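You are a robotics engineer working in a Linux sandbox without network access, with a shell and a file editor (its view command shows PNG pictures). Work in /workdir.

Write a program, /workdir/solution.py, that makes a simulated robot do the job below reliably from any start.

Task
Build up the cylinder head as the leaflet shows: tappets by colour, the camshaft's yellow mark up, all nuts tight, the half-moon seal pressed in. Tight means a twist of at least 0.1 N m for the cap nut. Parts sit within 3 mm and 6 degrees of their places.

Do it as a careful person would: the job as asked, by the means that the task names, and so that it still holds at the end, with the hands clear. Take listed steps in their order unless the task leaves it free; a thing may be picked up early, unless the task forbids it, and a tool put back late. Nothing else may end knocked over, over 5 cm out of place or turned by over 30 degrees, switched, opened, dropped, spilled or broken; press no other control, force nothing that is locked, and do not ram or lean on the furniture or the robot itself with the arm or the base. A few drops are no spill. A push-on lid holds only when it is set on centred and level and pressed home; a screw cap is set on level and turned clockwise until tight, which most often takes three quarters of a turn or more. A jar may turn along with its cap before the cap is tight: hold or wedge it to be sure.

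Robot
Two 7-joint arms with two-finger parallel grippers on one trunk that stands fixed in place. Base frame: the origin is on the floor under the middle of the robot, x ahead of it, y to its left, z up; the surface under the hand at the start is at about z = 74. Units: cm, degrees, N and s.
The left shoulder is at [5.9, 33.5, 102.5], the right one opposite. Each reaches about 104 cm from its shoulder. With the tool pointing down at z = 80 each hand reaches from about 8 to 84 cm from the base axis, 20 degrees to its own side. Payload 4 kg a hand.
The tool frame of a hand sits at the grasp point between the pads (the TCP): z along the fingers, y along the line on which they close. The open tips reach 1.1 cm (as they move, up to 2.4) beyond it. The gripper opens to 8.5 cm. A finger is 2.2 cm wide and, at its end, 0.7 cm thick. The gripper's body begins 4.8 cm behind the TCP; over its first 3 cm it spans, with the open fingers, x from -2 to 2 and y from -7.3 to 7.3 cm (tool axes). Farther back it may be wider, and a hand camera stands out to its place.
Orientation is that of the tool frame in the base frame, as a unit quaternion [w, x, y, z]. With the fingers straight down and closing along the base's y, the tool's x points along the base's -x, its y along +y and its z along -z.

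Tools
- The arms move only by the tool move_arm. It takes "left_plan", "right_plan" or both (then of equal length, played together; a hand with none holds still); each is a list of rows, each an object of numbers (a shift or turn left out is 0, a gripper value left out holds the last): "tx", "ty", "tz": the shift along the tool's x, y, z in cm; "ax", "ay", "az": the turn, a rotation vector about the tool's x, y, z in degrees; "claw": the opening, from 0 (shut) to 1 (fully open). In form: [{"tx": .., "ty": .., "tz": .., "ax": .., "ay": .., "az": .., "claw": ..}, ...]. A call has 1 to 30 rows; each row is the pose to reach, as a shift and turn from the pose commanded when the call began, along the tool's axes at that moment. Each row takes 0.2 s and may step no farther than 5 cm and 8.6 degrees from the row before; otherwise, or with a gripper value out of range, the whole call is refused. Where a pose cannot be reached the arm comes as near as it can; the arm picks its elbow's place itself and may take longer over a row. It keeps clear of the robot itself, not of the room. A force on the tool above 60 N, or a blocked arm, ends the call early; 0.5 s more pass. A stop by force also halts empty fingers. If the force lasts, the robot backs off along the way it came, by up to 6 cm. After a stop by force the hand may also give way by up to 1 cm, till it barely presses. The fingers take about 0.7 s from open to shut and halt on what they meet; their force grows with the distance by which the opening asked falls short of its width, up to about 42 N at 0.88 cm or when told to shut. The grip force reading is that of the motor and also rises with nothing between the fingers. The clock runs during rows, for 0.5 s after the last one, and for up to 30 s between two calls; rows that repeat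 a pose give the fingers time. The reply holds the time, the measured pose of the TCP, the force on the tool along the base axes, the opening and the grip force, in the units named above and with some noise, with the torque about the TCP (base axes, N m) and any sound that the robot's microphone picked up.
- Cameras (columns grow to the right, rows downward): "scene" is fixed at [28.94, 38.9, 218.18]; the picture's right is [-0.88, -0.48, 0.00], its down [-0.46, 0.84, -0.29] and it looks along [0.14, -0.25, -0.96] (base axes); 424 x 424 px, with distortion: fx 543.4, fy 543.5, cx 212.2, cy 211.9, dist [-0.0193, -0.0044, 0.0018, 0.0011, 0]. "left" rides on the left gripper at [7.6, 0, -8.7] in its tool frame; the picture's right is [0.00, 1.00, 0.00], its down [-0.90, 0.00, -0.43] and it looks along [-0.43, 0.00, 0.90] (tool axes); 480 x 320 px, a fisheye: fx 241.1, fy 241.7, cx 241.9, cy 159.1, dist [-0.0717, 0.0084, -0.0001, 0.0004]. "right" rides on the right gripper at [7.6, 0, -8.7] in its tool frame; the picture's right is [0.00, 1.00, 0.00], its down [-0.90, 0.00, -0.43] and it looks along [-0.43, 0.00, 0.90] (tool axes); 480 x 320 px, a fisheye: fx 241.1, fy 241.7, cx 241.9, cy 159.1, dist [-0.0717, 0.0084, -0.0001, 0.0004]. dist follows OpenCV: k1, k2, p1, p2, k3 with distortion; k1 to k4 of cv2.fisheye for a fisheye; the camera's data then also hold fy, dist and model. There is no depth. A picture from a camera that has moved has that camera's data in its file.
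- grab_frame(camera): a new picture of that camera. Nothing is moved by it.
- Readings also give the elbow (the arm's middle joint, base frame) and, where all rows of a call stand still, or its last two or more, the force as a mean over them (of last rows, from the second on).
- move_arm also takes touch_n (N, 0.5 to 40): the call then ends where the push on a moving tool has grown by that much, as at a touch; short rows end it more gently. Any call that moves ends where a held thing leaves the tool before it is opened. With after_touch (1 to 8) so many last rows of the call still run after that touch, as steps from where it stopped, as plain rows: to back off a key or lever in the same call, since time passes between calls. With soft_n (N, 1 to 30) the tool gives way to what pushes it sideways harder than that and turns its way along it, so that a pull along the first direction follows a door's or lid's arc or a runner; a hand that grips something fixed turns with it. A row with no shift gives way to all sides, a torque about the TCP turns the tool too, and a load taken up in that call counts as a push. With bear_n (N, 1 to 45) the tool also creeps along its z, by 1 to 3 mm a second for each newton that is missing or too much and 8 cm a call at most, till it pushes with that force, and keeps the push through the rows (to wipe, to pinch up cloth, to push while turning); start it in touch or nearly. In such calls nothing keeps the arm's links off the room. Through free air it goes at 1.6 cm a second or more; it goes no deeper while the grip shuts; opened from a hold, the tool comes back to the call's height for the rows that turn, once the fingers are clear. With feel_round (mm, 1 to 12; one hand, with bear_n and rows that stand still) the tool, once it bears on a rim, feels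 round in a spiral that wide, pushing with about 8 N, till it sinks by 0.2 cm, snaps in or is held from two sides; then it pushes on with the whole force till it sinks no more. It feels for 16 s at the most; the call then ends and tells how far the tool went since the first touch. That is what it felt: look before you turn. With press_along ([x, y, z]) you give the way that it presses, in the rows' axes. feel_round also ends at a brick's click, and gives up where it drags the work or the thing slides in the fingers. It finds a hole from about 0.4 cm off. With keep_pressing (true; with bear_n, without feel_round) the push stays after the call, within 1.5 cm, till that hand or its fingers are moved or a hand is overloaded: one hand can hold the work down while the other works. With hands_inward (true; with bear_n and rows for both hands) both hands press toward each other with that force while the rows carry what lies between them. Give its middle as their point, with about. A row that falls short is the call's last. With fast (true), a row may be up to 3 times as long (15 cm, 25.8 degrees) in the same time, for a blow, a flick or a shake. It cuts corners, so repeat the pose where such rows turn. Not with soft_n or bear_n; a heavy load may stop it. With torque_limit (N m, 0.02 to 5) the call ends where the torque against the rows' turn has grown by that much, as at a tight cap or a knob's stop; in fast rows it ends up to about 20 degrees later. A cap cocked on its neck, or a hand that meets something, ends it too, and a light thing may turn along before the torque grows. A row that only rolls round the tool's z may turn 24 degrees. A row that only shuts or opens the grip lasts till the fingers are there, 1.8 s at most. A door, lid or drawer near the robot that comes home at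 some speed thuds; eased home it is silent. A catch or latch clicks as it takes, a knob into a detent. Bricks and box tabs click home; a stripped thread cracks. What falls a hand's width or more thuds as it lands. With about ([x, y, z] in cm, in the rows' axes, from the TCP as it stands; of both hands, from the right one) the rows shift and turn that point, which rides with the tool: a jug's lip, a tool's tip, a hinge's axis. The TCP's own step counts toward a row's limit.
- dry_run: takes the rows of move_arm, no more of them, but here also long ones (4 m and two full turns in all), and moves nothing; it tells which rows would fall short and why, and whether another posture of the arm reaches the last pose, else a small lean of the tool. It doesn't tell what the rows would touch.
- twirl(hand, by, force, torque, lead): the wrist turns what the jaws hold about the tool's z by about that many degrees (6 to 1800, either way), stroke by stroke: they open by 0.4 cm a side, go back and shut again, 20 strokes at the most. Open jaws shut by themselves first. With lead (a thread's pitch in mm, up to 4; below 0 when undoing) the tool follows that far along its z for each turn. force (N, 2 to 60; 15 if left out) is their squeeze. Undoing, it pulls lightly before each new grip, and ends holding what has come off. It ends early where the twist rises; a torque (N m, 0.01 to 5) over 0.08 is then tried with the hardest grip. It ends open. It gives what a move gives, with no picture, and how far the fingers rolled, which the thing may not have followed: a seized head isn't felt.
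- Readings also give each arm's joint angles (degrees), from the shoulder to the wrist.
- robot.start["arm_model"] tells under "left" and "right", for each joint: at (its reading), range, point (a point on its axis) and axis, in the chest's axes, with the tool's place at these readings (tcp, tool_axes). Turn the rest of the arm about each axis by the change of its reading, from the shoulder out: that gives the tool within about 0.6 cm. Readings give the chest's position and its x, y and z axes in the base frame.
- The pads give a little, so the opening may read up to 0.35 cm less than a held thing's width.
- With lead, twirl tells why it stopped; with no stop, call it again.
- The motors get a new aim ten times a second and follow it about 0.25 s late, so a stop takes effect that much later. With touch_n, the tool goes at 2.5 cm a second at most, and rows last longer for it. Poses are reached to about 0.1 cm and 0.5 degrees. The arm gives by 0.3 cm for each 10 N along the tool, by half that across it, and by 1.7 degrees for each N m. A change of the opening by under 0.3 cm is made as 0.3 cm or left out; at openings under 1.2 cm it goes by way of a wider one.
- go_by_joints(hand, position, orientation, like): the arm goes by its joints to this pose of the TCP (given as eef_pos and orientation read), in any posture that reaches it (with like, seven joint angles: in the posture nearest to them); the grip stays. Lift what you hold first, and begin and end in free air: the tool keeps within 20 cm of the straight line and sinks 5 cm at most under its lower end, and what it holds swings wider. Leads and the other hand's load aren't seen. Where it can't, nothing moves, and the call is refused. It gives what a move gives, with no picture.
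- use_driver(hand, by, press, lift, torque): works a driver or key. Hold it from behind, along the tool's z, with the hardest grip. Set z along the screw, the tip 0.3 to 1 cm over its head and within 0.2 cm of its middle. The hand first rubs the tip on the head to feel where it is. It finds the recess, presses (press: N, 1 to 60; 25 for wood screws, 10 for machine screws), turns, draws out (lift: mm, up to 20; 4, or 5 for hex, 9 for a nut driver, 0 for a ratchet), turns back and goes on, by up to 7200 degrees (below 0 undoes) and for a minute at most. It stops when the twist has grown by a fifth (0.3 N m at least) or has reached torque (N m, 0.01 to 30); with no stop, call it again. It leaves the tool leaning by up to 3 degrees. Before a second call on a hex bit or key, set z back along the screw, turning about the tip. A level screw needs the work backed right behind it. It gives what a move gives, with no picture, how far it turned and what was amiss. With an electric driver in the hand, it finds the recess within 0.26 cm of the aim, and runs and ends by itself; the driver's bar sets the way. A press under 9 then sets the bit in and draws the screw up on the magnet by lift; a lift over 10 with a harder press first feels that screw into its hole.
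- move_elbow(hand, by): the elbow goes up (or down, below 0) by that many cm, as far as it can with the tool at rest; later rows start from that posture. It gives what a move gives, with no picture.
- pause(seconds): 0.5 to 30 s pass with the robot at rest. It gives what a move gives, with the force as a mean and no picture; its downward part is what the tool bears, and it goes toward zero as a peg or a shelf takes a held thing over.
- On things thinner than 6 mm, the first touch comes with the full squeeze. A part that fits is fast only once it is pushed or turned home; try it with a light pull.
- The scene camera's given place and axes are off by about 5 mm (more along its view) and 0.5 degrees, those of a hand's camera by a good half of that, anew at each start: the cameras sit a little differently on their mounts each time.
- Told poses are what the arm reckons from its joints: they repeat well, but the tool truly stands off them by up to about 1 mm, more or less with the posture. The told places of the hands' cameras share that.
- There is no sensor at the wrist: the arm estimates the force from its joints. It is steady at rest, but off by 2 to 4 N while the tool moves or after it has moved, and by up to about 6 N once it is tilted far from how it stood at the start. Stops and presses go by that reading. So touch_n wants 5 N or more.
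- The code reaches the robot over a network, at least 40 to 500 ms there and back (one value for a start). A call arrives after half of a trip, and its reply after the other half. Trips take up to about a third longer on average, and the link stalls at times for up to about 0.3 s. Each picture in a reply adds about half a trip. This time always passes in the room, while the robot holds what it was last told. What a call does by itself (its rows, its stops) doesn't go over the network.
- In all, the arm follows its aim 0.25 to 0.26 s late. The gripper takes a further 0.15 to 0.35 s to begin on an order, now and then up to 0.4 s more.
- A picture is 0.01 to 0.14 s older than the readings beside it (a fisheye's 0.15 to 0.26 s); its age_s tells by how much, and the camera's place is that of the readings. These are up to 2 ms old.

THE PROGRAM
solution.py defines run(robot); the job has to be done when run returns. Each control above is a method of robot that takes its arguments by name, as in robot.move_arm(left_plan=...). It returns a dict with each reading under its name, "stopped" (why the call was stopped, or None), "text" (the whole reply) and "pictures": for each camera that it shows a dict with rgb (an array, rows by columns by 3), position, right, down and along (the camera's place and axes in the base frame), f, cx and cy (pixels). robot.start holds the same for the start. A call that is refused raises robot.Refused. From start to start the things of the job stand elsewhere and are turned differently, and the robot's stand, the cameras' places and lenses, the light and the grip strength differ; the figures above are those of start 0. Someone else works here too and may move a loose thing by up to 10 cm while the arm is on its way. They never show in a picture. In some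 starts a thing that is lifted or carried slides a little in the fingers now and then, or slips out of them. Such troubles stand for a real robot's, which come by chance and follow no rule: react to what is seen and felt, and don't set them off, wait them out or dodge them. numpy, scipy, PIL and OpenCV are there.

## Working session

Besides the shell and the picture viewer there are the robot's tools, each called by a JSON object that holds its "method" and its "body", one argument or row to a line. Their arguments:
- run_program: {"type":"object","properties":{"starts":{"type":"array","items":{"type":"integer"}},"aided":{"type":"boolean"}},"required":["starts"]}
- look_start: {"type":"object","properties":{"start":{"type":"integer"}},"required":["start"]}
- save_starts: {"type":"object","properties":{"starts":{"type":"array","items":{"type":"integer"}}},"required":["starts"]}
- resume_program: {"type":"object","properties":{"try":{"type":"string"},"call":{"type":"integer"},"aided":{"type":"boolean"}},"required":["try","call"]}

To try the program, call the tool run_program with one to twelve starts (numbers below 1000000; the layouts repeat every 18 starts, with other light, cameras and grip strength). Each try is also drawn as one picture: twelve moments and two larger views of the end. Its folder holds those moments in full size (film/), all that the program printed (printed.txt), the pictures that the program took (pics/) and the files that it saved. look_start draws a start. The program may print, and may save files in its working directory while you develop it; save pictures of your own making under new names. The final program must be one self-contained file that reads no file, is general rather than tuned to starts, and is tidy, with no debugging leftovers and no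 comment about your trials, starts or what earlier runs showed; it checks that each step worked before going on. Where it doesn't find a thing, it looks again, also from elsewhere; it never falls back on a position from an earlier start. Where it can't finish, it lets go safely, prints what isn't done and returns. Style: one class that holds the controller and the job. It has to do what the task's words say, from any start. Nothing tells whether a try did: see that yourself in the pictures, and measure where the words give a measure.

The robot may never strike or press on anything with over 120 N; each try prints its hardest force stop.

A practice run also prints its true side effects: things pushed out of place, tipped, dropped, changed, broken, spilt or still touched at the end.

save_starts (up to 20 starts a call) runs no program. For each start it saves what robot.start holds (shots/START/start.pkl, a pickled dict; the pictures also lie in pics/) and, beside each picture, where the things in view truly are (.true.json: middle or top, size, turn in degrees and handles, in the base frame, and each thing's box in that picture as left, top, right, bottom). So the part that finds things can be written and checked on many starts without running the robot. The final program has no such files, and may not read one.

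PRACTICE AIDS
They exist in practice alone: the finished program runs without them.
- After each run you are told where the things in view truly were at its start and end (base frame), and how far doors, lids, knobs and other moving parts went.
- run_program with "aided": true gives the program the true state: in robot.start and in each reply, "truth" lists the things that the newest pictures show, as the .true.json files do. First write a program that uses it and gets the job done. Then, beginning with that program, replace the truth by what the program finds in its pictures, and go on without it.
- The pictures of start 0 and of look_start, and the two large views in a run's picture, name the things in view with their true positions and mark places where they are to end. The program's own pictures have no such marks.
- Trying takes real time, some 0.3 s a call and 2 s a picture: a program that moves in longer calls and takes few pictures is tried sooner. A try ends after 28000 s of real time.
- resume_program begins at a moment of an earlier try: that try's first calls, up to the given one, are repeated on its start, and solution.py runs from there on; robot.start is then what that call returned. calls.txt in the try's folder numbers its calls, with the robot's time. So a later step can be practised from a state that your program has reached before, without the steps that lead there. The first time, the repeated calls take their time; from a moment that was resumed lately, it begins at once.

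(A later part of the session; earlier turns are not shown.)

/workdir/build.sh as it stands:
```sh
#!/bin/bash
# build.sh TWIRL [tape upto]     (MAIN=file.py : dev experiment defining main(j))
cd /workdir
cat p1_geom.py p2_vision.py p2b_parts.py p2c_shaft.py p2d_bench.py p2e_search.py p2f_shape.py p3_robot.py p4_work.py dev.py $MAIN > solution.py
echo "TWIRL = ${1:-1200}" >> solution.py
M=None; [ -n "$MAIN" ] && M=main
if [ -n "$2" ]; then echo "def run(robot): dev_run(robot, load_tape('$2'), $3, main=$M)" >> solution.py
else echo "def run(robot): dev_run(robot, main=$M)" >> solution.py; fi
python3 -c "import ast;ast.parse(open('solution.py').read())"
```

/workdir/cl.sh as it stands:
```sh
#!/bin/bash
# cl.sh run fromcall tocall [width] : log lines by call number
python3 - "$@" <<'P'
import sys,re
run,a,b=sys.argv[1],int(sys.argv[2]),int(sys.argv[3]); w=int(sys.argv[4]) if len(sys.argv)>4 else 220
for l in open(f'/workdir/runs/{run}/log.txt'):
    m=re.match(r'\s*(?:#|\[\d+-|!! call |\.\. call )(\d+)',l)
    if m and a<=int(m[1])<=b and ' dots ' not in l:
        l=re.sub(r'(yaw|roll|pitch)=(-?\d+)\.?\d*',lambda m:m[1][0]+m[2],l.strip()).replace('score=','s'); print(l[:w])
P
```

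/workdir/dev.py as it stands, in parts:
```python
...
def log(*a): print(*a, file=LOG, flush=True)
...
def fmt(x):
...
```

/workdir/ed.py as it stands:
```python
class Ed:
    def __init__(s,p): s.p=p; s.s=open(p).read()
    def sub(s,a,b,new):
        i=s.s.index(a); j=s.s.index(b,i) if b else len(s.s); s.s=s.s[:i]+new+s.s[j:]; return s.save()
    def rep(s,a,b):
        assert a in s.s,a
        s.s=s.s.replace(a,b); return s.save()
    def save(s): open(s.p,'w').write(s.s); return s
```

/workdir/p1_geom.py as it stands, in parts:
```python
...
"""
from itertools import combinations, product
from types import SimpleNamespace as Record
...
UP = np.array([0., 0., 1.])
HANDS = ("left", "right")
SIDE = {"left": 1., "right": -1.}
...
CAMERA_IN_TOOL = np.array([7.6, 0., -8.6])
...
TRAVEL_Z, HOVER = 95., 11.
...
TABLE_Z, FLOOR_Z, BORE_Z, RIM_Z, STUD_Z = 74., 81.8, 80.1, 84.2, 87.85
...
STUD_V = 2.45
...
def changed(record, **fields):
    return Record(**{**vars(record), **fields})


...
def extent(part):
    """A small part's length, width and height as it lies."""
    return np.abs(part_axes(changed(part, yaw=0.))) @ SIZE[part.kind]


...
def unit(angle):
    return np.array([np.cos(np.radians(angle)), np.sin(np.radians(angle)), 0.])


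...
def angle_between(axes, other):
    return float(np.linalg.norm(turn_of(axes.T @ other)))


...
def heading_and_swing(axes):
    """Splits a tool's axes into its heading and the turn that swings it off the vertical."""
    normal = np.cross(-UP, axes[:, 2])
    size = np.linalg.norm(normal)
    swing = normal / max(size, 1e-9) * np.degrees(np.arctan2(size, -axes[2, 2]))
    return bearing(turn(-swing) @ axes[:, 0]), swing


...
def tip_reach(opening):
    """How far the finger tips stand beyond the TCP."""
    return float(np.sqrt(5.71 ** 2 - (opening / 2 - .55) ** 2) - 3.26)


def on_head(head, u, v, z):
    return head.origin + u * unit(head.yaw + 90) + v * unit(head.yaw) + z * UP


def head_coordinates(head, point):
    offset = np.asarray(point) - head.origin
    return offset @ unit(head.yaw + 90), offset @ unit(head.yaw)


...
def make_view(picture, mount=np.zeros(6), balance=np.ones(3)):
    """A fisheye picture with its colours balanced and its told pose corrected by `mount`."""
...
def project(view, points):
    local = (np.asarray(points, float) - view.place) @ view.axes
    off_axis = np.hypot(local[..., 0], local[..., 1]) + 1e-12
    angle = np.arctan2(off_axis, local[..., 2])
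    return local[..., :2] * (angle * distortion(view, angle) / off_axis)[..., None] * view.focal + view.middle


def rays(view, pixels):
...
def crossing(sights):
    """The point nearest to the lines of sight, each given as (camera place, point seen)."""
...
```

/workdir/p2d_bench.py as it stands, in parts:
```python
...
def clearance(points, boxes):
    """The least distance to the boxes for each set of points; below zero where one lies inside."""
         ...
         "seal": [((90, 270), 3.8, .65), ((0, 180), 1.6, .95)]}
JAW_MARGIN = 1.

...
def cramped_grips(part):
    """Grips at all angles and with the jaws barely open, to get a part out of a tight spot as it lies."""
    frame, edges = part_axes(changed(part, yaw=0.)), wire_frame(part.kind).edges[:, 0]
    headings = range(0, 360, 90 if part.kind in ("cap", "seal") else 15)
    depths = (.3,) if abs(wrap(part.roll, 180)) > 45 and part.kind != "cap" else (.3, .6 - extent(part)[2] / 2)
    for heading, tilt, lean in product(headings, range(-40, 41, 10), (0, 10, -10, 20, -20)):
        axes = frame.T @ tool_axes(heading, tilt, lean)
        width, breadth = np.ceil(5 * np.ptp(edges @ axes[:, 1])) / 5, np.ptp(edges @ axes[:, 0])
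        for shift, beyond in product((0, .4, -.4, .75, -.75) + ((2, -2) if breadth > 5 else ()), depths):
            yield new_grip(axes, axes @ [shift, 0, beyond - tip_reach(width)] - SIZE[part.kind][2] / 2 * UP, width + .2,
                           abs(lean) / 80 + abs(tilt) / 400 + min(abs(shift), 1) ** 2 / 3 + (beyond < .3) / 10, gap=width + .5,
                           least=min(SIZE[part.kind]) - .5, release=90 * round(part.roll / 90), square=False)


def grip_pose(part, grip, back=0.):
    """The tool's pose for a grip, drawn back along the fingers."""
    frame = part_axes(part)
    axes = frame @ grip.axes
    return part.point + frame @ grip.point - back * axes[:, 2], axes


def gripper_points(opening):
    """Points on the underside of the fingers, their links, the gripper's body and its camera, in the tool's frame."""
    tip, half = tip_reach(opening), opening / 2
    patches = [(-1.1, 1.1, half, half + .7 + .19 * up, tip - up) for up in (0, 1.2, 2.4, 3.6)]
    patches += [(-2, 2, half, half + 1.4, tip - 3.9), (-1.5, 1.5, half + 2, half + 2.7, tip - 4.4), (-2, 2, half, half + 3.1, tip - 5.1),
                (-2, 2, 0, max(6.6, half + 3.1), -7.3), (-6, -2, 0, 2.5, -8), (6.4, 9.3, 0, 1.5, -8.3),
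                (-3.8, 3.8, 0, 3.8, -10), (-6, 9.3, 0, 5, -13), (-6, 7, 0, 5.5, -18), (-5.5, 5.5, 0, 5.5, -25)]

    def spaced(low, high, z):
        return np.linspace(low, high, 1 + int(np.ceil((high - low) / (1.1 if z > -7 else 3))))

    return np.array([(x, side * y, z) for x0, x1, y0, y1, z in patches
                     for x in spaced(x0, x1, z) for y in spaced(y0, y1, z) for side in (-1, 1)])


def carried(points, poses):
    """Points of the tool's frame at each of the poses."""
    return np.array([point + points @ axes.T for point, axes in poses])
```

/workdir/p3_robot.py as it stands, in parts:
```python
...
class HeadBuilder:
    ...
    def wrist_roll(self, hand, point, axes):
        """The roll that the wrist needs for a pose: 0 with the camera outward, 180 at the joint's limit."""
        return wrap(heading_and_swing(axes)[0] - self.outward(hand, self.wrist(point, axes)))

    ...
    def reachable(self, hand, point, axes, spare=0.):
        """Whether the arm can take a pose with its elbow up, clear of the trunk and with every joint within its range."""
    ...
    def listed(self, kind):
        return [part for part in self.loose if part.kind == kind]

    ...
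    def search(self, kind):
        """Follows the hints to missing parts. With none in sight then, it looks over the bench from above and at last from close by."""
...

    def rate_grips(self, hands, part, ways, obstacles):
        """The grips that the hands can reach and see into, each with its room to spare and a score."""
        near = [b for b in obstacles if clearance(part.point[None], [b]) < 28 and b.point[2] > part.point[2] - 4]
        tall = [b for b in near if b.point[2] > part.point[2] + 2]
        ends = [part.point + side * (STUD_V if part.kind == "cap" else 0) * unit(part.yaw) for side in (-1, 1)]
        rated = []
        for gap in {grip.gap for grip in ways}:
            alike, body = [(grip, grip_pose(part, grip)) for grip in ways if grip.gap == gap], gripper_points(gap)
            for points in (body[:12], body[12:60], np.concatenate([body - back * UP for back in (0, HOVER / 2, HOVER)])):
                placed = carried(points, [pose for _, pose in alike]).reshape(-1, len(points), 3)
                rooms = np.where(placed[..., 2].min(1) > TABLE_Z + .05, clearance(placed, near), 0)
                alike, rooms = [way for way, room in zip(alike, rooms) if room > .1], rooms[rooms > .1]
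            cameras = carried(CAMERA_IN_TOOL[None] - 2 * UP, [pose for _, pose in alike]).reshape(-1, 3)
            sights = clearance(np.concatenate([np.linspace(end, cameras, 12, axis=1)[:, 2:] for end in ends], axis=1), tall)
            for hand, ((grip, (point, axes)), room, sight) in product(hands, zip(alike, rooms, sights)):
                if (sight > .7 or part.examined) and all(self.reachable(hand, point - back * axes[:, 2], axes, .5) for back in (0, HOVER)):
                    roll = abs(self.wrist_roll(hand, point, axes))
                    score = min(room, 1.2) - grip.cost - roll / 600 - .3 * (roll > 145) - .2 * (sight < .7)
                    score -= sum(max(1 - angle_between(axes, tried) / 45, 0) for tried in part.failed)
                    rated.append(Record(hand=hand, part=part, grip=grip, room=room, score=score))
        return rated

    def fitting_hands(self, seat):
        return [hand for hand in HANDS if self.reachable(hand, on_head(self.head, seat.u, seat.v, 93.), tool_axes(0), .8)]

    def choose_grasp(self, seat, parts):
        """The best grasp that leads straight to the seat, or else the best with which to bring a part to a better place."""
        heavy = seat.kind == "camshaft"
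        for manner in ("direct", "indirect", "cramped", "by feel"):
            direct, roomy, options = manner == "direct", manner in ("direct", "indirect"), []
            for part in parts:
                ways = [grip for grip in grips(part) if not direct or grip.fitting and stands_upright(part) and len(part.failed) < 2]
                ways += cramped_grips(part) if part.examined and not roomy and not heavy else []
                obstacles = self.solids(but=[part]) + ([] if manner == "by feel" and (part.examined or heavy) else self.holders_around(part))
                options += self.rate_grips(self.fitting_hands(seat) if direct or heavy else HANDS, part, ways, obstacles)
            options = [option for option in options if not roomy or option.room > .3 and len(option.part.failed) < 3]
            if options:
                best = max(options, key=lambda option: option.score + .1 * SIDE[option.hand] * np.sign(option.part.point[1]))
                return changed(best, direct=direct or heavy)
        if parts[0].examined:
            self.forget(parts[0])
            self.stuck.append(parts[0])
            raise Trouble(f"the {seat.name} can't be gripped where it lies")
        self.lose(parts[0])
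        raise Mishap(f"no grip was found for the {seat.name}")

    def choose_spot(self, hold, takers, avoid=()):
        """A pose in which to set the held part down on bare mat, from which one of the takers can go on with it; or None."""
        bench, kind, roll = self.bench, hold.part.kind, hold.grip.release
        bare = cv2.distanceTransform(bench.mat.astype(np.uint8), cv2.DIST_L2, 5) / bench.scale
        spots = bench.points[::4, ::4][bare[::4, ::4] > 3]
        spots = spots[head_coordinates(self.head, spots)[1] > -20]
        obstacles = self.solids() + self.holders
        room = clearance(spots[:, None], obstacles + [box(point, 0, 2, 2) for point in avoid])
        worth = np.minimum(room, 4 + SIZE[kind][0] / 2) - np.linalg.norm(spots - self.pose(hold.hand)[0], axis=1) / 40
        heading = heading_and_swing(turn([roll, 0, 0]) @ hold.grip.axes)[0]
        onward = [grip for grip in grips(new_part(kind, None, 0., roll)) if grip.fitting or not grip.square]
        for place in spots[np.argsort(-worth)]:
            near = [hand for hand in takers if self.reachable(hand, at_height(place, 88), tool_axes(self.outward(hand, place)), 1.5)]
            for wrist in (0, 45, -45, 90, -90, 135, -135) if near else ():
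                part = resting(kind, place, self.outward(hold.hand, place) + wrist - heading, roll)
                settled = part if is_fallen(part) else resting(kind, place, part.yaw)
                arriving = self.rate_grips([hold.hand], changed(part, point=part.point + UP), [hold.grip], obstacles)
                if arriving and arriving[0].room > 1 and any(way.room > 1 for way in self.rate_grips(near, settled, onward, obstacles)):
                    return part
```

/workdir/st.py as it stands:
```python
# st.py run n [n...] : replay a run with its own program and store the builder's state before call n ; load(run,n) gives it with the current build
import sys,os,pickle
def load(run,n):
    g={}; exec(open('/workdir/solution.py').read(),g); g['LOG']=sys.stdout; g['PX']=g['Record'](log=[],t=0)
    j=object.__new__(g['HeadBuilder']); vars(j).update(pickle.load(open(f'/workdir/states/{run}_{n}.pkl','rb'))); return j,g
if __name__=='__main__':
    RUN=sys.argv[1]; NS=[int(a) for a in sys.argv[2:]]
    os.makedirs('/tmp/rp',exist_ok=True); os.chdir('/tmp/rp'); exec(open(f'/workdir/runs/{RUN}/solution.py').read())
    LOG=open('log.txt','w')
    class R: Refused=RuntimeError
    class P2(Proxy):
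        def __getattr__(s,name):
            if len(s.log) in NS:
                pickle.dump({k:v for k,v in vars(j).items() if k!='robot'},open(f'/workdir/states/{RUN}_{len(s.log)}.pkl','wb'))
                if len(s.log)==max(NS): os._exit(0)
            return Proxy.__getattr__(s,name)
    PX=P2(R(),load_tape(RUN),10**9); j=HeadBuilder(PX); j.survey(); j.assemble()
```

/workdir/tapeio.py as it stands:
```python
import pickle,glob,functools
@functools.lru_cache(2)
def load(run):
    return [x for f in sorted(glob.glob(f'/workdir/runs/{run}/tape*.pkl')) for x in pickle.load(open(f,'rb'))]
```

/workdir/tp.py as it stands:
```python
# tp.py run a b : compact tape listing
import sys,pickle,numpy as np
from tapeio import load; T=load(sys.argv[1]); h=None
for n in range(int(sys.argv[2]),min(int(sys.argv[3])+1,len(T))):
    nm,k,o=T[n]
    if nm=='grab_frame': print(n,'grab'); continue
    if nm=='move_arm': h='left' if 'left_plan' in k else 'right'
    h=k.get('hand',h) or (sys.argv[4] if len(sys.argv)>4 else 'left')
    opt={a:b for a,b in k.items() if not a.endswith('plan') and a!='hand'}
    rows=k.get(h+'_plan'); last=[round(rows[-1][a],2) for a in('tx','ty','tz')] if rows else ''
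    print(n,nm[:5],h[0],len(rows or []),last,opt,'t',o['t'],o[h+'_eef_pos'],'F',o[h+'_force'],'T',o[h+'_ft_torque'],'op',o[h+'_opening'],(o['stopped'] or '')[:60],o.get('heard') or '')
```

```bash
cd /workdir && python3 tp.py 019_start32 549 550 right | cut -c1-220; python3 tp.py 019_start32 602 603 right | cut -c1-220;  python3 tp.py 019_start32 576 577 right | cut -c1-220; python3 - <<'E'
from tapeio import load
T=load('019_start31')
for n in (386,389,391,399,401): print(n,T[n][2]['left_joint angles'],T[n][2]['left_orientation'],T[n][2]['left_elbow'],T[n][2]['stopped'],[l for l in T[n][2]['text'].split('\n') if not l.startswith(('left','right','chest'))])
print(T[0]['arm_model']['left']['range'])
print(T[391][1])
E
```

```text
549 move_ r 1 [-0.1, 0.02, 0.99] {} t 1103.2 [68.12, -6.66, 77.87] F [-1.0, 0.2, -0.1] T [-0.05, -0.08, -0.12] op 8.51  
550 move_ r 5 [0.02, -0.05, 1.79] {'touch_n': 8.0} t 1105.2 [68.3, -6.66, 76.97] F [1.0, 0.1, 4.3] T [-0.07, 0.4, 0.06] op 8.51 stopped in row 5 (right hand): the force on the tool changed 
602 move_ r 1 [0.02, -0.06, 1.0] {} t 1222.5 [68.1, -6.54, 77.81] F [-1.7, 2.4, 3.0] T [-0.31, 0.02, -0.01] op 8.51  
603 move_ r 5 [0.02, 0.05, 1.73] {'touch_n': 8.0} t 1224.6 [68.35, -6.56, 76.98] F [-2.9, 3.3, 0.4] T [-0.49, -0.32, -0.08] op 8.51 stopped in row 5 (right hand): the force on the tool changed 
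576 move_ r 1 [-0.09, -0.05, 0.92] {} t 1167.5 [68.06, -6.7, 79.67] F [-3.8, 0.3, 1.3] T [-0.03, -0.44, 0.05] op 2.47  
577 move_ r 5 [0.04, -0.01, 1.84] {'touch_n': 8.0} t 1169.4 [68.24, -6.67, 78.92] F [-1.4, 1.8, 1.9] T [-0.22, -0.23, 0.04] op 2.47 stopped in row 4 (right hand): the force on the tool changed 
386 [-7.5, 28.6, -39.6, 119.0, 42.3, 41.1, 86.5] [0.083, -0.279, 0.956, 0.023] [25.52, 36.3, 139.61] None ['t: 607.6']
389 [12.7, 57.4, 2.4, 43.2, -0.7, 117.5, 6.9] [-0.024, 0.934, -0.146, -0.326] [40.68, 25.7, 125.1] None ['t: 615.7']
391 [12.7, 57.1, 2.5, 43.6, -0.7, 117.1, 6.4] [-0.026, 0.935, -0.141, -0.323] [40.59, 25.69, 125.3] None ['t: 617.4']
399 [12.7, 57.6, 3.1, 42.6, -1.2, 118.0, 4.5] [-0.03, 0.937, -0.122, -0.325] [40.81, 25.7, 125.0] None ['t: 624.2']
401 [12.7, 64.9, 3.4, 45.9, -1.8, 109.3, 2.4] [-0.035, 0.934, -0.102, -0.341] [43.31, 25.1, 120.31] None ['t: 626.7']
[[-175.0, 175.0], [-126.0, 126.0], [-175.0, 175.0], [2.0, 145.0], [-175.0, 175.0], [-117.0, 117.0], [-175.0, 175.0]]
{'left_plan': [{'tx': 0.2541556499127001, 'ty': -0.14517706450854984, 'tz': -0.2209782892901567, 'ax': -0.5543796203828232, 'ay': -1.8306148358394705, 'az': -5.2635472798556275, 'claw': 1.0}, {'tx': 0.2541556499127001, 'ty': -0.14517706450854984, 'tz': -0.2209782892901567, 'ax': -0.5543796203828235, 'ay': -1.83061483583947, 'az': -5.263547279855631, 'claw': 1.0}, {'tx': 2.1980819425456333, 'ty': -0.30410554239891324, 'tz': 2.262105606136685, 'ax': -0.5543796203828225, 'ay': -1.8306148358394705, 'az': -5.263547279855629, 'claw': 1.0}, {'tx': 4.142008235178557, 'ty': -0.4630340202892759, 'tz': 4.745189501563515, 'ax': -0.5543796203828225, 'ay': -1.8306148358394705, 'az': -5.263547279855629, 'claw': 1.0}, {'tx': 6.0859345278114905, 'ty': -0.6219624981796393, 'tz': 7.228273396990357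, 'ax': -0.5543796203828225, 'ay': -1.8306148358394705, 'az': -5.263547279855629, 'claw': 1.0}], 'fast': True}
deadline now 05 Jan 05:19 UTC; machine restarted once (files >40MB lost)
run 014: twirl does 900deg/call (72 s), tight after ~2150; stop ok at torque .15; fingers roll over hex at ~.25 (no loosening). tapes now chunked (tapeio.load). ed.py: Ed(path).rep/.sub edit helper
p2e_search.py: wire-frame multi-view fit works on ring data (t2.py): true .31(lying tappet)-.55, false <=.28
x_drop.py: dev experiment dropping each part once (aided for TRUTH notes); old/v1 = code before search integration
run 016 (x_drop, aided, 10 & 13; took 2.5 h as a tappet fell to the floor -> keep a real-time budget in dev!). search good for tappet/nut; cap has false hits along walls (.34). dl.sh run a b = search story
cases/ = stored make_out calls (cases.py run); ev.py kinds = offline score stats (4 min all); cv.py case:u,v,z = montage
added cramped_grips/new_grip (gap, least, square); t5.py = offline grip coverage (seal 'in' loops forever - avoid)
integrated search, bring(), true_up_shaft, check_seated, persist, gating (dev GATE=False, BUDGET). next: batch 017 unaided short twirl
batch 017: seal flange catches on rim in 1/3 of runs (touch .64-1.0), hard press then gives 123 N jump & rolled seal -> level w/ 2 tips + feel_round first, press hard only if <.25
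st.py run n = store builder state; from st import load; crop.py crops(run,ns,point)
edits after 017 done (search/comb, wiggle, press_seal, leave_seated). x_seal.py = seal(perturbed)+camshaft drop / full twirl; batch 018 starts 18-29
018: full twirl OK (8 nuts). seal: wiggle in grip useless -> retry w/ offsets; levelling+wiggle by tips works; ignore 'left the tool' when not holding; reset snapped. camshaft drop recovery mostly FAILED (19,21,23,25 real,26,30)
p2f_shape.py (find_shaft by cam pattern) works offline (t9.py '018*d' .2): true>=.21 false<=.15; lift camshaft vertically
```

```bash
cd /workdir; grep -c 'slipped out' runs/01[2-9]_*/log.txt | grep -v ':0' | tr '\n' ' '; echo; ls runs | grep -e '^01[2-9]' | sed 's/_start/ /' | awk '{a[$1]=a[$1]" "$2} END{for(k in a) print k, a[k]}' | sort; cat > slips.py <<'E'
import glob,os,re,sys,numpy as np
from tapeio import load
for d in sorted(glob.glob('runs/'+sys.argv[1]+'_start*')):
    if not os.path.exists(d+'/log.txt'): continue
    L=open(d+'/log.txt').read()
    ns=[int(m) for m in re.findall(r'call (\d+) move_arm stopped[^\n]*left the tool',L)]
    if not ns: continue
    try: T=load(os.path.basename(d))
    except Exception as e: print(d,ns,'no tape'); continue
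    m=re.findall(r'fit_mount.*origin=\[([-\d.]+),([-\d.]+).*?yaw=([-\d.]+)',L)
    if not T or not m: print(d,ns); continue
    ox,oy,yaw=map(float,m[-1]); c,s=np.cos(np.radians(yaw)),np.sin(np.radians(yaw))
    for n in ns:
        nm,k,o=T[n]; h='left' if 'left_plan' in k else 'right'; p=np.array(o[h+'_eef_pos']); 
        q=[T[i][2] for i in range(n) if i and h+'_eef_pos' in T[i][2]][-1]
        uv=lambda p:(round(-(p[0]-ox)*s+(p[1]-oy)*c,1),round((p[0]-ox)*c+(p[1]-oy)*s,1),round(p[2],1))
        what=re.search(r'#%d MISHAP the (\w+)'%(n+1),L)
        print(d[5:],n,what and what[1],'from',uv(q[h+'_eef_pos']),'at',uv(p),o.get('heard'))
E
python3 slips.py '01[2-9]' | sed 's/np.float64//g'
```

```text
runs/012_start5/log.txt:6 runs/012_start7/log.txt:5 runs/012_start8/log.txt:5 runs/012_start9/log.txt:3 runs/013_start6/log.txt:1 runs/017_start17/log.txt:2 runs/017_start5/log.txt:4 runs/017_start6/log.txt:8 runs/018_start25/log.txt:2 runs/019_start31/log.txt:4 runs/019_start32/log.txt:6 
012  4 5 6 7 8 9
013  4 6
014  1 4
015  4 7
016  10 13
017  11 12 14 15 16 17 5 6 7 9
018  18 19 20 21 22 23 24 25 26 30
019  31 32 33 34 35 38 39 41 47 48
runs/012_start5 [346, 451]
runs/012_start7 [551, 737]
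runs/012_start8 [90, 396]
runs/012_start9 [470]
013_start6 225 None from ((-24.3), (11.2), 87.0) at ((-27.2), (10.8), (95.0)) None
017_start5 167 blue from ((27.0), (-3.2), 90.1) at ((25.4), (-3.0), (94.9)) thud
017_start5 568 nut from ((-21.4), (2.3), 87.9) at ((-21.4), (2.2), (95.0)) thud
017_start6 309 blue from ((26.9), (-3.2), 90.2) at ((22.3), (-2.2), (94.9)) thud
017_start6 360 blue from ((17.3), (-8.1), 78.3) at ((17.1), (-8.1), (88.2)) None
017_start6 422 camshaft from ((4.4), (-16.0), 78.9) at ((4.4), (-15.9), (84.6)) None
017_start6 560 cap from ((-14.3), (10.6), 75.9) at ((-14.5), (11.7), (82.1)) None
018_start18 116 None from ((-15.6), (0.0), 86.6) at ((-15.6), (-0.0), (87.2)) None
018_start19 157 None from ((-15.6), (-0.1), 86.6) at ((-15.6), (-0.1), (87.6)) None
018_start25 152 camshaft from ((4.5), (-15.9), 89.9) at ((4.3), (-8.5), (95.0)) thud
019_start31 257 blue from ((27.0), (-3.2), 79.1) at ((27.0), (-3.2), (87.0)) None
019_start31 764 seal from ((-49.6), (3.2), 88.6) at ((-15.7), (-0.1), (92.6)) None
019_start32 89 red from ((32.5), (-3.2), 79.1) at ((32.4), (-3.1), (85.4)) None
019_start32 395 cap from ((-35.4), (14.0), 88.0) at ((-36.1), (11.7), (95.0)) thud
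019_start32 990 seal from ((-48.8), (-3.6), 77.6) at ((-48.7), (-3.5), (86.7)) None
```

```bash
cd /workdir && mkdir -p old/v3 && cp p*.py dev.py old/v3/ && (OMP_NUM_THREADS=1 timeout 550 python3 st.py 019_start47 495 > /dev/null 2>&1 &  OMP_NUM_THREADS=1 timeout 550 python3 st.py 019_start32 543 >/dev/null 2>&1; wait); ls states; cat t5.py; sed -n 1,60p p2e_search.py
```

```text
017_start12_233.pkl
017_start5_655.pkl
019_start32_543.pkl
019_start47_495.pkl
sh_017_start11.pkl
sh_017_start14.pkl
sh_017_start15.pkl
sh_017_start16.pkl
sh_017_start5.pkl
sh_017_start6.pkl
sh_017_start7.pkl
sh_017_start9.pkl
sh_018_start18.pkl
sh_018_start19.pkl
sh_018_start19d.pkl
sh_018_start20.pkl
sh_018_start21.pkl
sh_018_start21d.pkl
sh_018_start22.pkl
sh_018_start23.pkl
sh_018_start23d.pkl
sh_018_start24.pkl
sh_018_start25.pkl
sh_018_start25d.pkl
sh_018_start26.pkl
sh_018_start26d.pkl
sh_018_start30.pkl
sh_018_start30d.pkl
from ev import *
j,*_=case(glob.glob('cases/*13_05694*')[0]); j.loose=[]
def setup(kind):
    done=True
    for step in j.steps:
        if any(s.kind==kind for s in step): done=False
        for s in step: s.done=done
def trial(a):
    kind,where,k=a; rng=np.random.default_rng(k); setup(kind); j.loose=[]
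    while 1:
        u,v,z=(rng.uniform(-15,15),rng.uniform(-5.6,5.6),FLOOR_Z) if where=='in' else (rng.uniform(-19,19),rng.uniform(-14,9),TABLE_Z)
        p=resting(kind,on_head(j.head,u,v,z),rng.uniform(0,360),[0,90,180][k%3]); p.examined=True
        pts=middle_of(p)+wire_frame(kind).edges[:,0]@part_axes(p).T*.98+.03*UP
        if clearance(pts,j.solids()+j.holders)>0: break
    j.loose=[p]; t=time.time()
    try: g=j.choose_grasp(Record(kind=kind,u=0,v=0,name=kind),[p]); r='D' if g.direct else 'C' if g.grip.gap<g.grip.width+.4 else 'I'
    except Trouble: r='-'
    return r,(round(u,1),round(v,1),int(p.roll)),time.time()-t


# ---------------------------------------------------------------- parts that have been dropped or moved

# Scores of a wire frame from which a part may be there, and from which it surely is.
FAINT, PLAIN = .21, .26


def arc(radius, count, start=0., end=360., middle=0.):
    return [middle * unit(0) + radius * unit(a) for a in np.linspace(start, end, count, endpoint=abs(end - start) < 360)]


def prism(corners, low, high, solid=True):
    """A prism's edges in short pieces: middle, extent and the normals of the two faces. Without `solid`, a hole's rims."""
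    corners = np.array(corners, float)
    sides = np.roll(corners, -1, axis=0) - corners
    normals = np.cross(sides, UP) / np.linalg.norm(sides, axis=1, keepdims=True)
    edges = [(corner + z * UP, side, normal if solid else face, face)
             for corner, side, normal in zip(corners, sides, normals) for z, face in ((low, -UP), (high, UP))]
    if solid:
        edges += [(corner + low * UP, (high - low) * UP, a, b) for corner, a, b in zip(corners, normals, np.roll(normals, 1, axis=0))]
    pieces = []
    for start, extent, a, b in edges:
        count = int(np.linalg.norm(extent) / 1.1) + 1
        pieces += [(start + (k + .5) / count * extent, extent / count, a, b) for k in range(count)]
    return np.array(pieces)


def wire_frame(kind):
    """A small part's edges about its middle, and the places and normals of patches that show its colour or bare steel."""
    length, width, height = np.array(SIZE[kind]) / 2
    upright = turn([90, 0, 0]).T
    patches, bare = [(.45 * unit(a), normal) for a in (0, 120, 240) for normal in np.r_[np.eye(3), -np.eye(3)]], []
    if kind == "cap":
        side = [(length, 0, 0), (length, 2 * height, 0), (-length, 2 * height, 0), (-length, 0, 0)] + arc(SHAFT_RADIUS, 7, 180, 0)
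        edges = [prism(np.array(side) - [0, height, 0], -width, width) @ upright]
        edges += [prism(arc(HOLE_RADIUS[kind], 6, middle=x), -height, height, False) for x in (-STUD_V, STUD_V)]
        patches = [(x * unit(0) + width * normal, normal) for x in (-3.3, -1.5, 1.5, 3.3) for normal in (UP, -UP, unit(90), unit(270))]
    elif kind == "seal":
        edges = [prism(np.array(arc(length, 9, 180, 360)) + [0, height, 0], -width, width) @ upright]
    elif kind == "nut":
        body, flange = prism(arc(.8, 6), .2 - height, height), prism(arc(length, 12), -height, .2 - height)
        edges = [body[body[:, 3, 2] > -.5], flange[flange[:, 3, 2] < .5], prism(arc(HOLE_RADIUS[kind], 6), -height, height, False)]
    else:
        edges = [prism(arc(length + .02, 14), -height, height), prism(arc(DISC_RADIUS[kind] + .04, 8), -height, height, False)[1::2]]
        patches, bare = ([(.6 * unit(a) + height * face, face) for a in range(0, 360, 60)] for face in (UP, -UP))
    edges = np.concatenate(edges)
    lengthwise = np.abs(edges[:, 1, 0]) > .7
    return Record(kind=kind, edges=edges, weights=np.where(lengthwise & (kind == "cap"), .3, 1.).astype(np.float32),
                  patches=np.array(patches + bare), bare=np.arange(len(patches + bare)) >= len(patches))


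def edge_map(view, kind, blur):
    """For each pixel: its edge's direction as cosine and sine of twice the angle, whether it has the part's colour, and whether none."""
    picture, light = np.log(view.rgb.clip(0) + 25), strength(view.rgb, "light")
    dx, dy = (gaussian_filter(picture, (.8, .8, 0), order) for order in ((0, 1, 0), (1, 0, 0)))
    scale = cv2.dilate((dx ** 2 + dy ** 2).sum(2), np.ones((3, 3))) + .003
    grey = np.ptp(view.rgb, axis=2) < .22 * light + 5
    if kind in ("cap", "camshaft"):
        own = grey & (light > 1.1 * cv2.blur(light, (61, 61)))
```

```bash
cd /workdir && python3 - <<'E'
from ed import Ed
e=Ed('p2d_bench.py')
e.sub('def gripper_points(opening):','def carried(','''@lru_cache(None)
def gripper_points(opening):
    """Points on the fingers, their links, the gripper's body and its camera, in the tool's frame and from the tips up."""
    tip, half = tip_reach(opening), opening / 2
    # Each piece by its first and last cross-section: least and greatest x, least and greatest y, and z.
    pieces = [((-1.1, 1.1, half, half + .7, tip), (-1.1, 1.1, half, half + 1.4, tip - 3.6)),
              ((-2, 2, half, half + 1.4, tip - 3.9), (-1.5, 1.5, half, half + 2.7, tip - 4.4)),
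              ((-2, 2, half, half + 3.1, tip - 5.1), (-2, 2, half, 6.5 + .08 * opening, -6.1 - .2 * opening)),
              ((-2, 2, 0, 6.6, -7.3), (-3.8, 3.8, 0, 3.8, -10)),
              ((-6, -2, 0, 2.5, -8), (-6, -2, 0, 2.5, -12)),
              ((6.4, 9.3, 0, 1.5, -8.3), (6.4, 9.3, 0, 1.5, -12)),
              ((-6, 9.3, 0, 5, -13), (-5.5, 5.5, 0, 5.5, -25))]
    points = []
    for first, last in pieces:
        spacing = 1.1 if first[4] > -13 else 2.
        for level, (x0, x1, y0, y1, z) in enumerate(np.linspace(first, last, 2 + int((first[4] - last[4]) / spacing))):
            xs, ys = (np.linspace(low, high, 2 + int((high - low - .01) / spacing)) for low, high in ((x0, x1), (y0, y1)))
            points += [(x, side * y, z) for x, y, side in product(xs, ys, (-1, 1)) if level == 0 or x in (x0, x1) or y == y1]
    return np.array(points)


''')
e.rep('''        for shift, beyond in product((0, .4, -.4, .75, -.75) + ((2, -2) if breadth > 5 else ()), depths):
''','''        biting = [beyond for beyond in depths if extent(part)[2] / 2 + beyond - width / 2 * np.sin(np.radians(abs(lean))) > .5]
        for shift, beyond in product((0, .4, -.4, .75, -.75) + ((2, -2) if breadth > 5 else ()), biting):
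''')
Ed('p1_geom.py').rep('from itertools import','from functools import lru_cache\nfrom itertools import')
e=Ed('p3_robot.py')
e.sub('    def rate_grips(','    def fitting_hands(','''    def best_grasp(self, hands, part, ways, obstacles, least_room):
        """The best of these grips that one of the hands can reach and see into with this much room to spare, or None."""
        near = [b for b in obstacles if clearance(part.point[None], [b]) < 28 and b.point[2] > part.point[2] - 4]
        tall = [b for b in near if b.point[2] > part.point[2] + 2]
        ends = [part.point + side * (STUD_V if part.kind == "cap" else 0) * unit(part.yaw) for side in (-1, 1)]
        poses = [grip_pose(part, grip) for grip in ways]
        fingers = np.array([carried(gripper_points(grip.gap)[:100], [pose])[0] for grip, pose in zip(ways, poses)]).reshape(-1, 100, 3)
        hopefuls, best = [], None
        for hand, (grip, (point, axes), room) in product(hands, zip(ways, poses, clearance(fingers, near))):
            if room > least_room:
                roll = abs(self.wrist_roll(hand, point, axes))
                cost = grip.cost + roll / 600 + .3 * (roll > 145) - .1 * SIDE[hand] * np.sign(point[1])
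                cost += sum(max(1 - angle_between(axes, tried) / 45, 0) for tried in part.failed)
                hopefuls.append(Record(hand=hand, part=part, grip=grip, room=min(room, AMPLE_ROOM), cost=cost))
        for grasp in sorted(hopefuls, key=lambda grasp: grasp.cost - grasp.room):
            if best and grasp.room - grasp.cost <= best.score:
                break
            point, axes = grip_pose(part, grasp.grip)
            needed = max(least_room, best.score + grasp.cost if best else 0)
            for back in (0, 1.5, 3, 5, 8, HOVER):
                if grasp.room > needed:
                    placed = carried(gripper_points(grasp.grip.gap), [grip_pose(part, grasp.grip, back)])[0]
                    grasp.room = min(grasp.room, float(clearance(placed, near))) if placed[:, 2].min() > TABLE_Z + .05 else 0
            if grasp.room > needed and all(self.reachable(grasp.hand, point - back * axes[:, 2], axes, .5) for back in (0, HOVER)):
                camera = point + axes @ (CAMERA_IN_TOOL - 2 * UP)
                blind = clearance(np.vstack([np.linspace(end, camera, 12)[2:] for end in ends]), tall) < .7
                grasp.score = grasp.room - grasp.cost - .2 * blind
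                if (part.examined or not blind) and (best is None or grasp.score > best.score):
                    best = grasp
        return best

''')
e.sub('''                options += self.rate_grips(''','        if parts[0].examined:','''                if not roomy or len(part.failed) < 3:
                    hands = self.fitting_hands(seat) if direct or heavy else HANDS
                    options.append(self.best_grasp(hands, part, ways, obstacles, .3 if roomy else .1))
            if any(options):
                return changed(max(filter(None, options), key=lambda option: option.score), direct=direct or heavy)
''')
e.sub('''                arriving = self.rate_grips(''',None,'''                arriving = self.best_grasp([hold.hand], changed(part, point=part.point + UP), [hold.grip], obstacles, 1.)
                if arriving and self.best_grasp(near, settled, onward, obstacles, 1.):
                    return part
''')
Ed('p2d_bench.py').rep('JAW_MARGIN = 1.','JAW_MARGIN, AMPLE_ROOM = 1., 1.2')
E
./build.sh 1200; cat > t12.py <<'E'
from st import load
import time
for run,n,u in (('019_start47',495,0),('019_start47',495,2.2),('019_start32',543,0)):
    j,g=load(run,n); globals().update({k:v for k,v in g.items() if k not in ('load','run')})
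    print(run,'leaflet',[(fmt(np.array(head_coordinates(j.head,b.point))),round(b.yaw-j.head.yaw),b.half) for b in j.leaflet])
    p=(j.listed('cap') or [h for h in j.hints if h.kind=='cap'])[0]; p.point=p.point+u*unit(p.yaw); print(fmt(p),fmt(np.array(head_coordinates(j.head,p.point))))
    for stage in (2,1):
      for s in j.steps[1]+j.steps[2][:2]: s.done=stage==2
      for ex in (False,True):
        q=changed(p,examined=ex); j.loose=[x for x in j.loose if x.kind!='cap']+[q]; j.stuck=[]; t=time.time()
        try: r=j.choose_grasp(j.steps[2][2],[q]); a=grip_pose(q,r.grip)[1]; print(stage,ex,fmt(r)[-110:],'head',round(heading_and_swing(a)[0]),'z',fmt(a[:,2]),'%.1fs'%(time.time()-t))
        except Exception as e: print(stage,ex,e,'%.1fs'%(time.time()-t))
E
OMP_NUM_THREADS=1 timeout 500 python3 t12.py
```

```text
019_start47 leaflet [('[-11.86,30.2]', -104, array([22.16158075, 10.        ]))]
{cap [69.58,-16.04,76.0] yaw=85.86 followed=False} [3.04,8.94]
2 False no grip was found for the bearing cap 3 1.0s
2 True 9.58,-16.04,76.0] yaw=85.86 followed=False} grip(-90,w7.6,c0.29) room=0.16 cost=0.22 score=-0.06 direct=False} head -4 z [0.0,0.0,-1.0] 1.4s
1 False no grip was found for the bearing cap 3 0.9s
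1 True 69.58,-16.04,76.0] yaw=85.86 followed=False} grip(-90,w7.6,c0.15) room=0.44 cost=0.09 score=0.36 direct=False} head -4 z [0.0,0.0,-1.0] 0.4s
019_start47 leaflet [('[-11.86,30.2]', -104, array([22.16158075, 10.        ]))]
{cap [69.74,-13.84,76.0] yaw=85.86 followed=False} [5.24,8.79]
2 False no grip was found for the bearing cap 3 0.1s
2 True the bearing cap 3 can't be gripped where it lies 0.7s
1 False no grip was found for the bearing cap 3 0.1s
1 True the bearing cap 3 can't be gripped where it lies 0.6s
019_start32 leaflet [('[2.43,30.98]', -86, array([21.80414622, 10.        ]))]
{cap [68.08,-6.63,76.0] yaw=102.98} [1.5,12.19]
2 False {right {cap [68.08,-6.63,76.0] yaw=102.98} grip(-90,w7.4,c0.25) room=0.25 cost=0.17 score=0.08 direct=False} head 13 z [0.0,0.0,-1.0] 1.4s
2 True {right {cap [68.08,-6.63,76.0] yaw=102.98} grip(-90,w7.6,c0.10) room=0.7 cost=0.02 score=0.69 direct=False} head 13 z [0.0,0.0,-1.0] 3.4s
1 False {right {cap [68.08,-6.63,76.0] yaw=102.98} grip(-90,w7.4,c0.25) room=0.25 cost=0.17 score=0.08 direct=False} head 13 z [0.0,0.0,-1.0] 1.1s
1 True {right {cap [68.08,-6.63,76.0] yaw=102.98} grip(-90,w7.6,c0.10) room=0.7 cost=0.02 score=0.69 direct=False} head 13 z [0.0,0.0,-1.0] 2.6s
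```

```bash
cd /workdir && python3 - <<'E'
from tapeio import load
import numpy as np, cv2
T=load('019_start47')
ns=[n for n in range(527,547) if T[n][0]=='grab_frame']
ims=[list(T[n][2]['pictures'].values())[0]['rgb'][:260,60:420] for n in ns]
m=np.vstack([np.hstack(ims[:3]),np.hstack(ims[3:6])])
cv2.imwrite('v/m.png',cv2.resize(m[...,::-1],None,fx=1.5,fy=1.5,interpolation=cv2.INTER_CUBIC)); print(ns)
E
```

```text
[529, 532, 535, 538, 542, 546]
```

View /workdir/v/m.png

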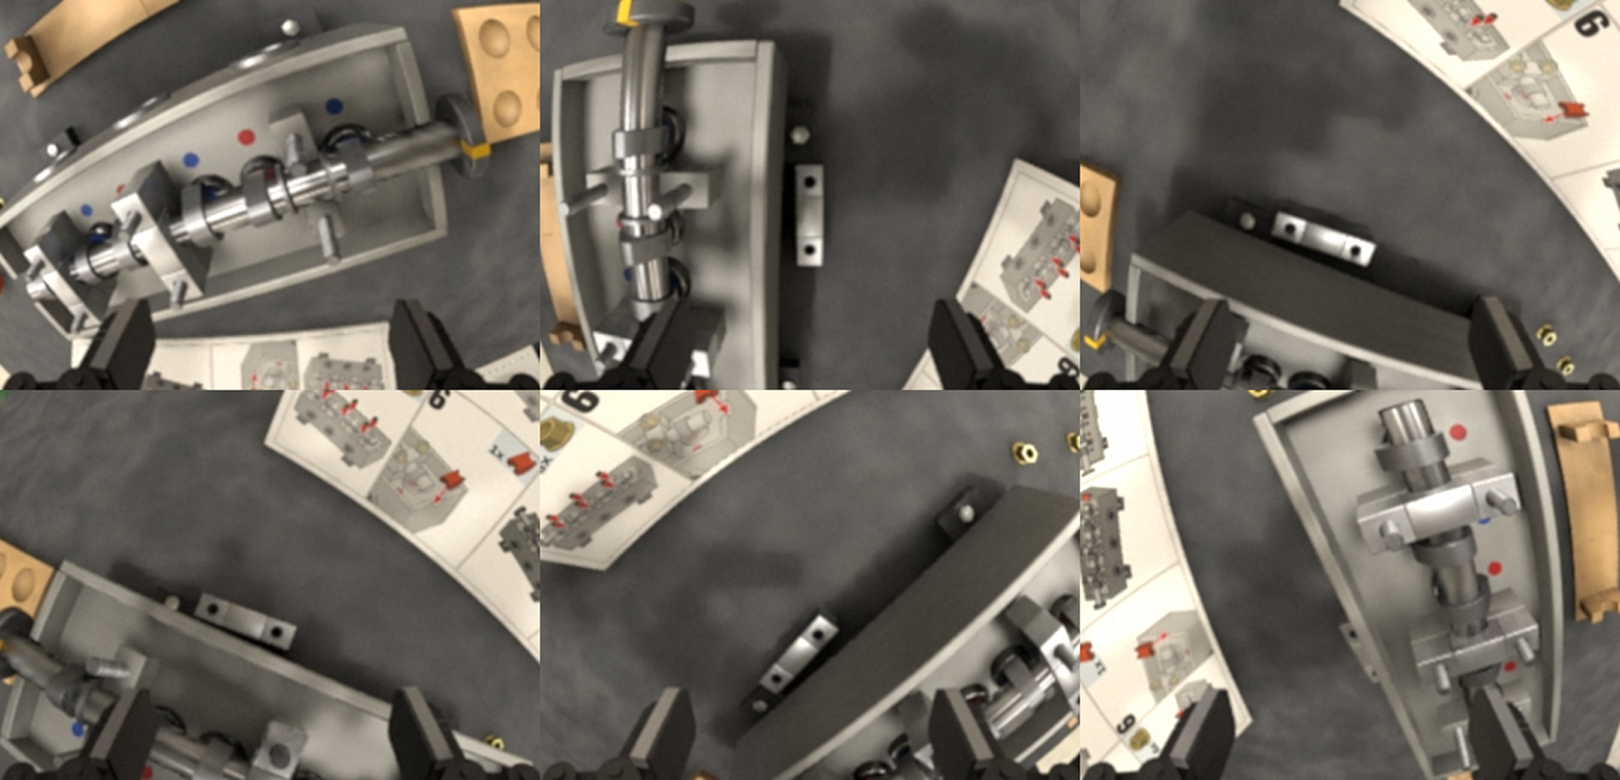

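```bash
cd /workdir && cat > t13.py <<'E'
from st import load
import tapeio
j,g=load('019_start47',495); globals().update({k:v for k,v in g.items() if k not in ('load','run')})
T=tapeio.load('019_start47')
def V(n):
    h,p=list(T[n][2]['pictures'].items())[0]; return make_view(p,j.mount[h],j.balance[h])
px={532:(799-540,134),535:(1247-1080,220),538:(172,603-390),542:(759-540,706-390)}
s=[(V(n).place,V(n).place+rays(V(n),np.array(p)/1.5+[60,0])) for n,p in px.items()]
c=crossing(s); print(head_coordinates(j.head,c),c[2])
ims=[]
for n,u,v in ((529,10.5,-8),(529,-10.5,-8),(532,10.5,8),(535,10.5,8),(542,-10.5,8),(542,10.5,8)):
    w=V(n); c=project(w,on_head(j.head,u,v,75.5)); S=6
    M=np.array([[S,0,200-S*c[0]],[0,S,200-S*c[1]]]); im=cv2.warpAffine((255*(w.rgb.clip(0,255)/255)**.6*1.3).clip(0,255).astype(np.uint8)[...,::-1].copy(),M,(400,400),flags=cv2.INTER_CUBIC)
    sg=np.sign(v)
    for z,col in ((74,(0,255,0)),(75.5,(0,0,255))):
        for a,b in ((-1.5,6.4),(1.5,6.4),(1.5,9.4),(-1.5,9.4)):
            q=(project(w,on_head(j.head,u+a,sg*b,z))-c)*S+200; cv2.circle(im,tuple(int(x) for x in q),2,col,-1)
    ims.append(im)
cv2.imwrite('v/m.png',np.vstack([np.hstack(ims[:3]),np.hstack(ims[3:])]))
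E
python3 t13.py
```

```text
(np.float64(11.013824708479909), np.float64(7.662158856794204)) 75.72579956061955
```

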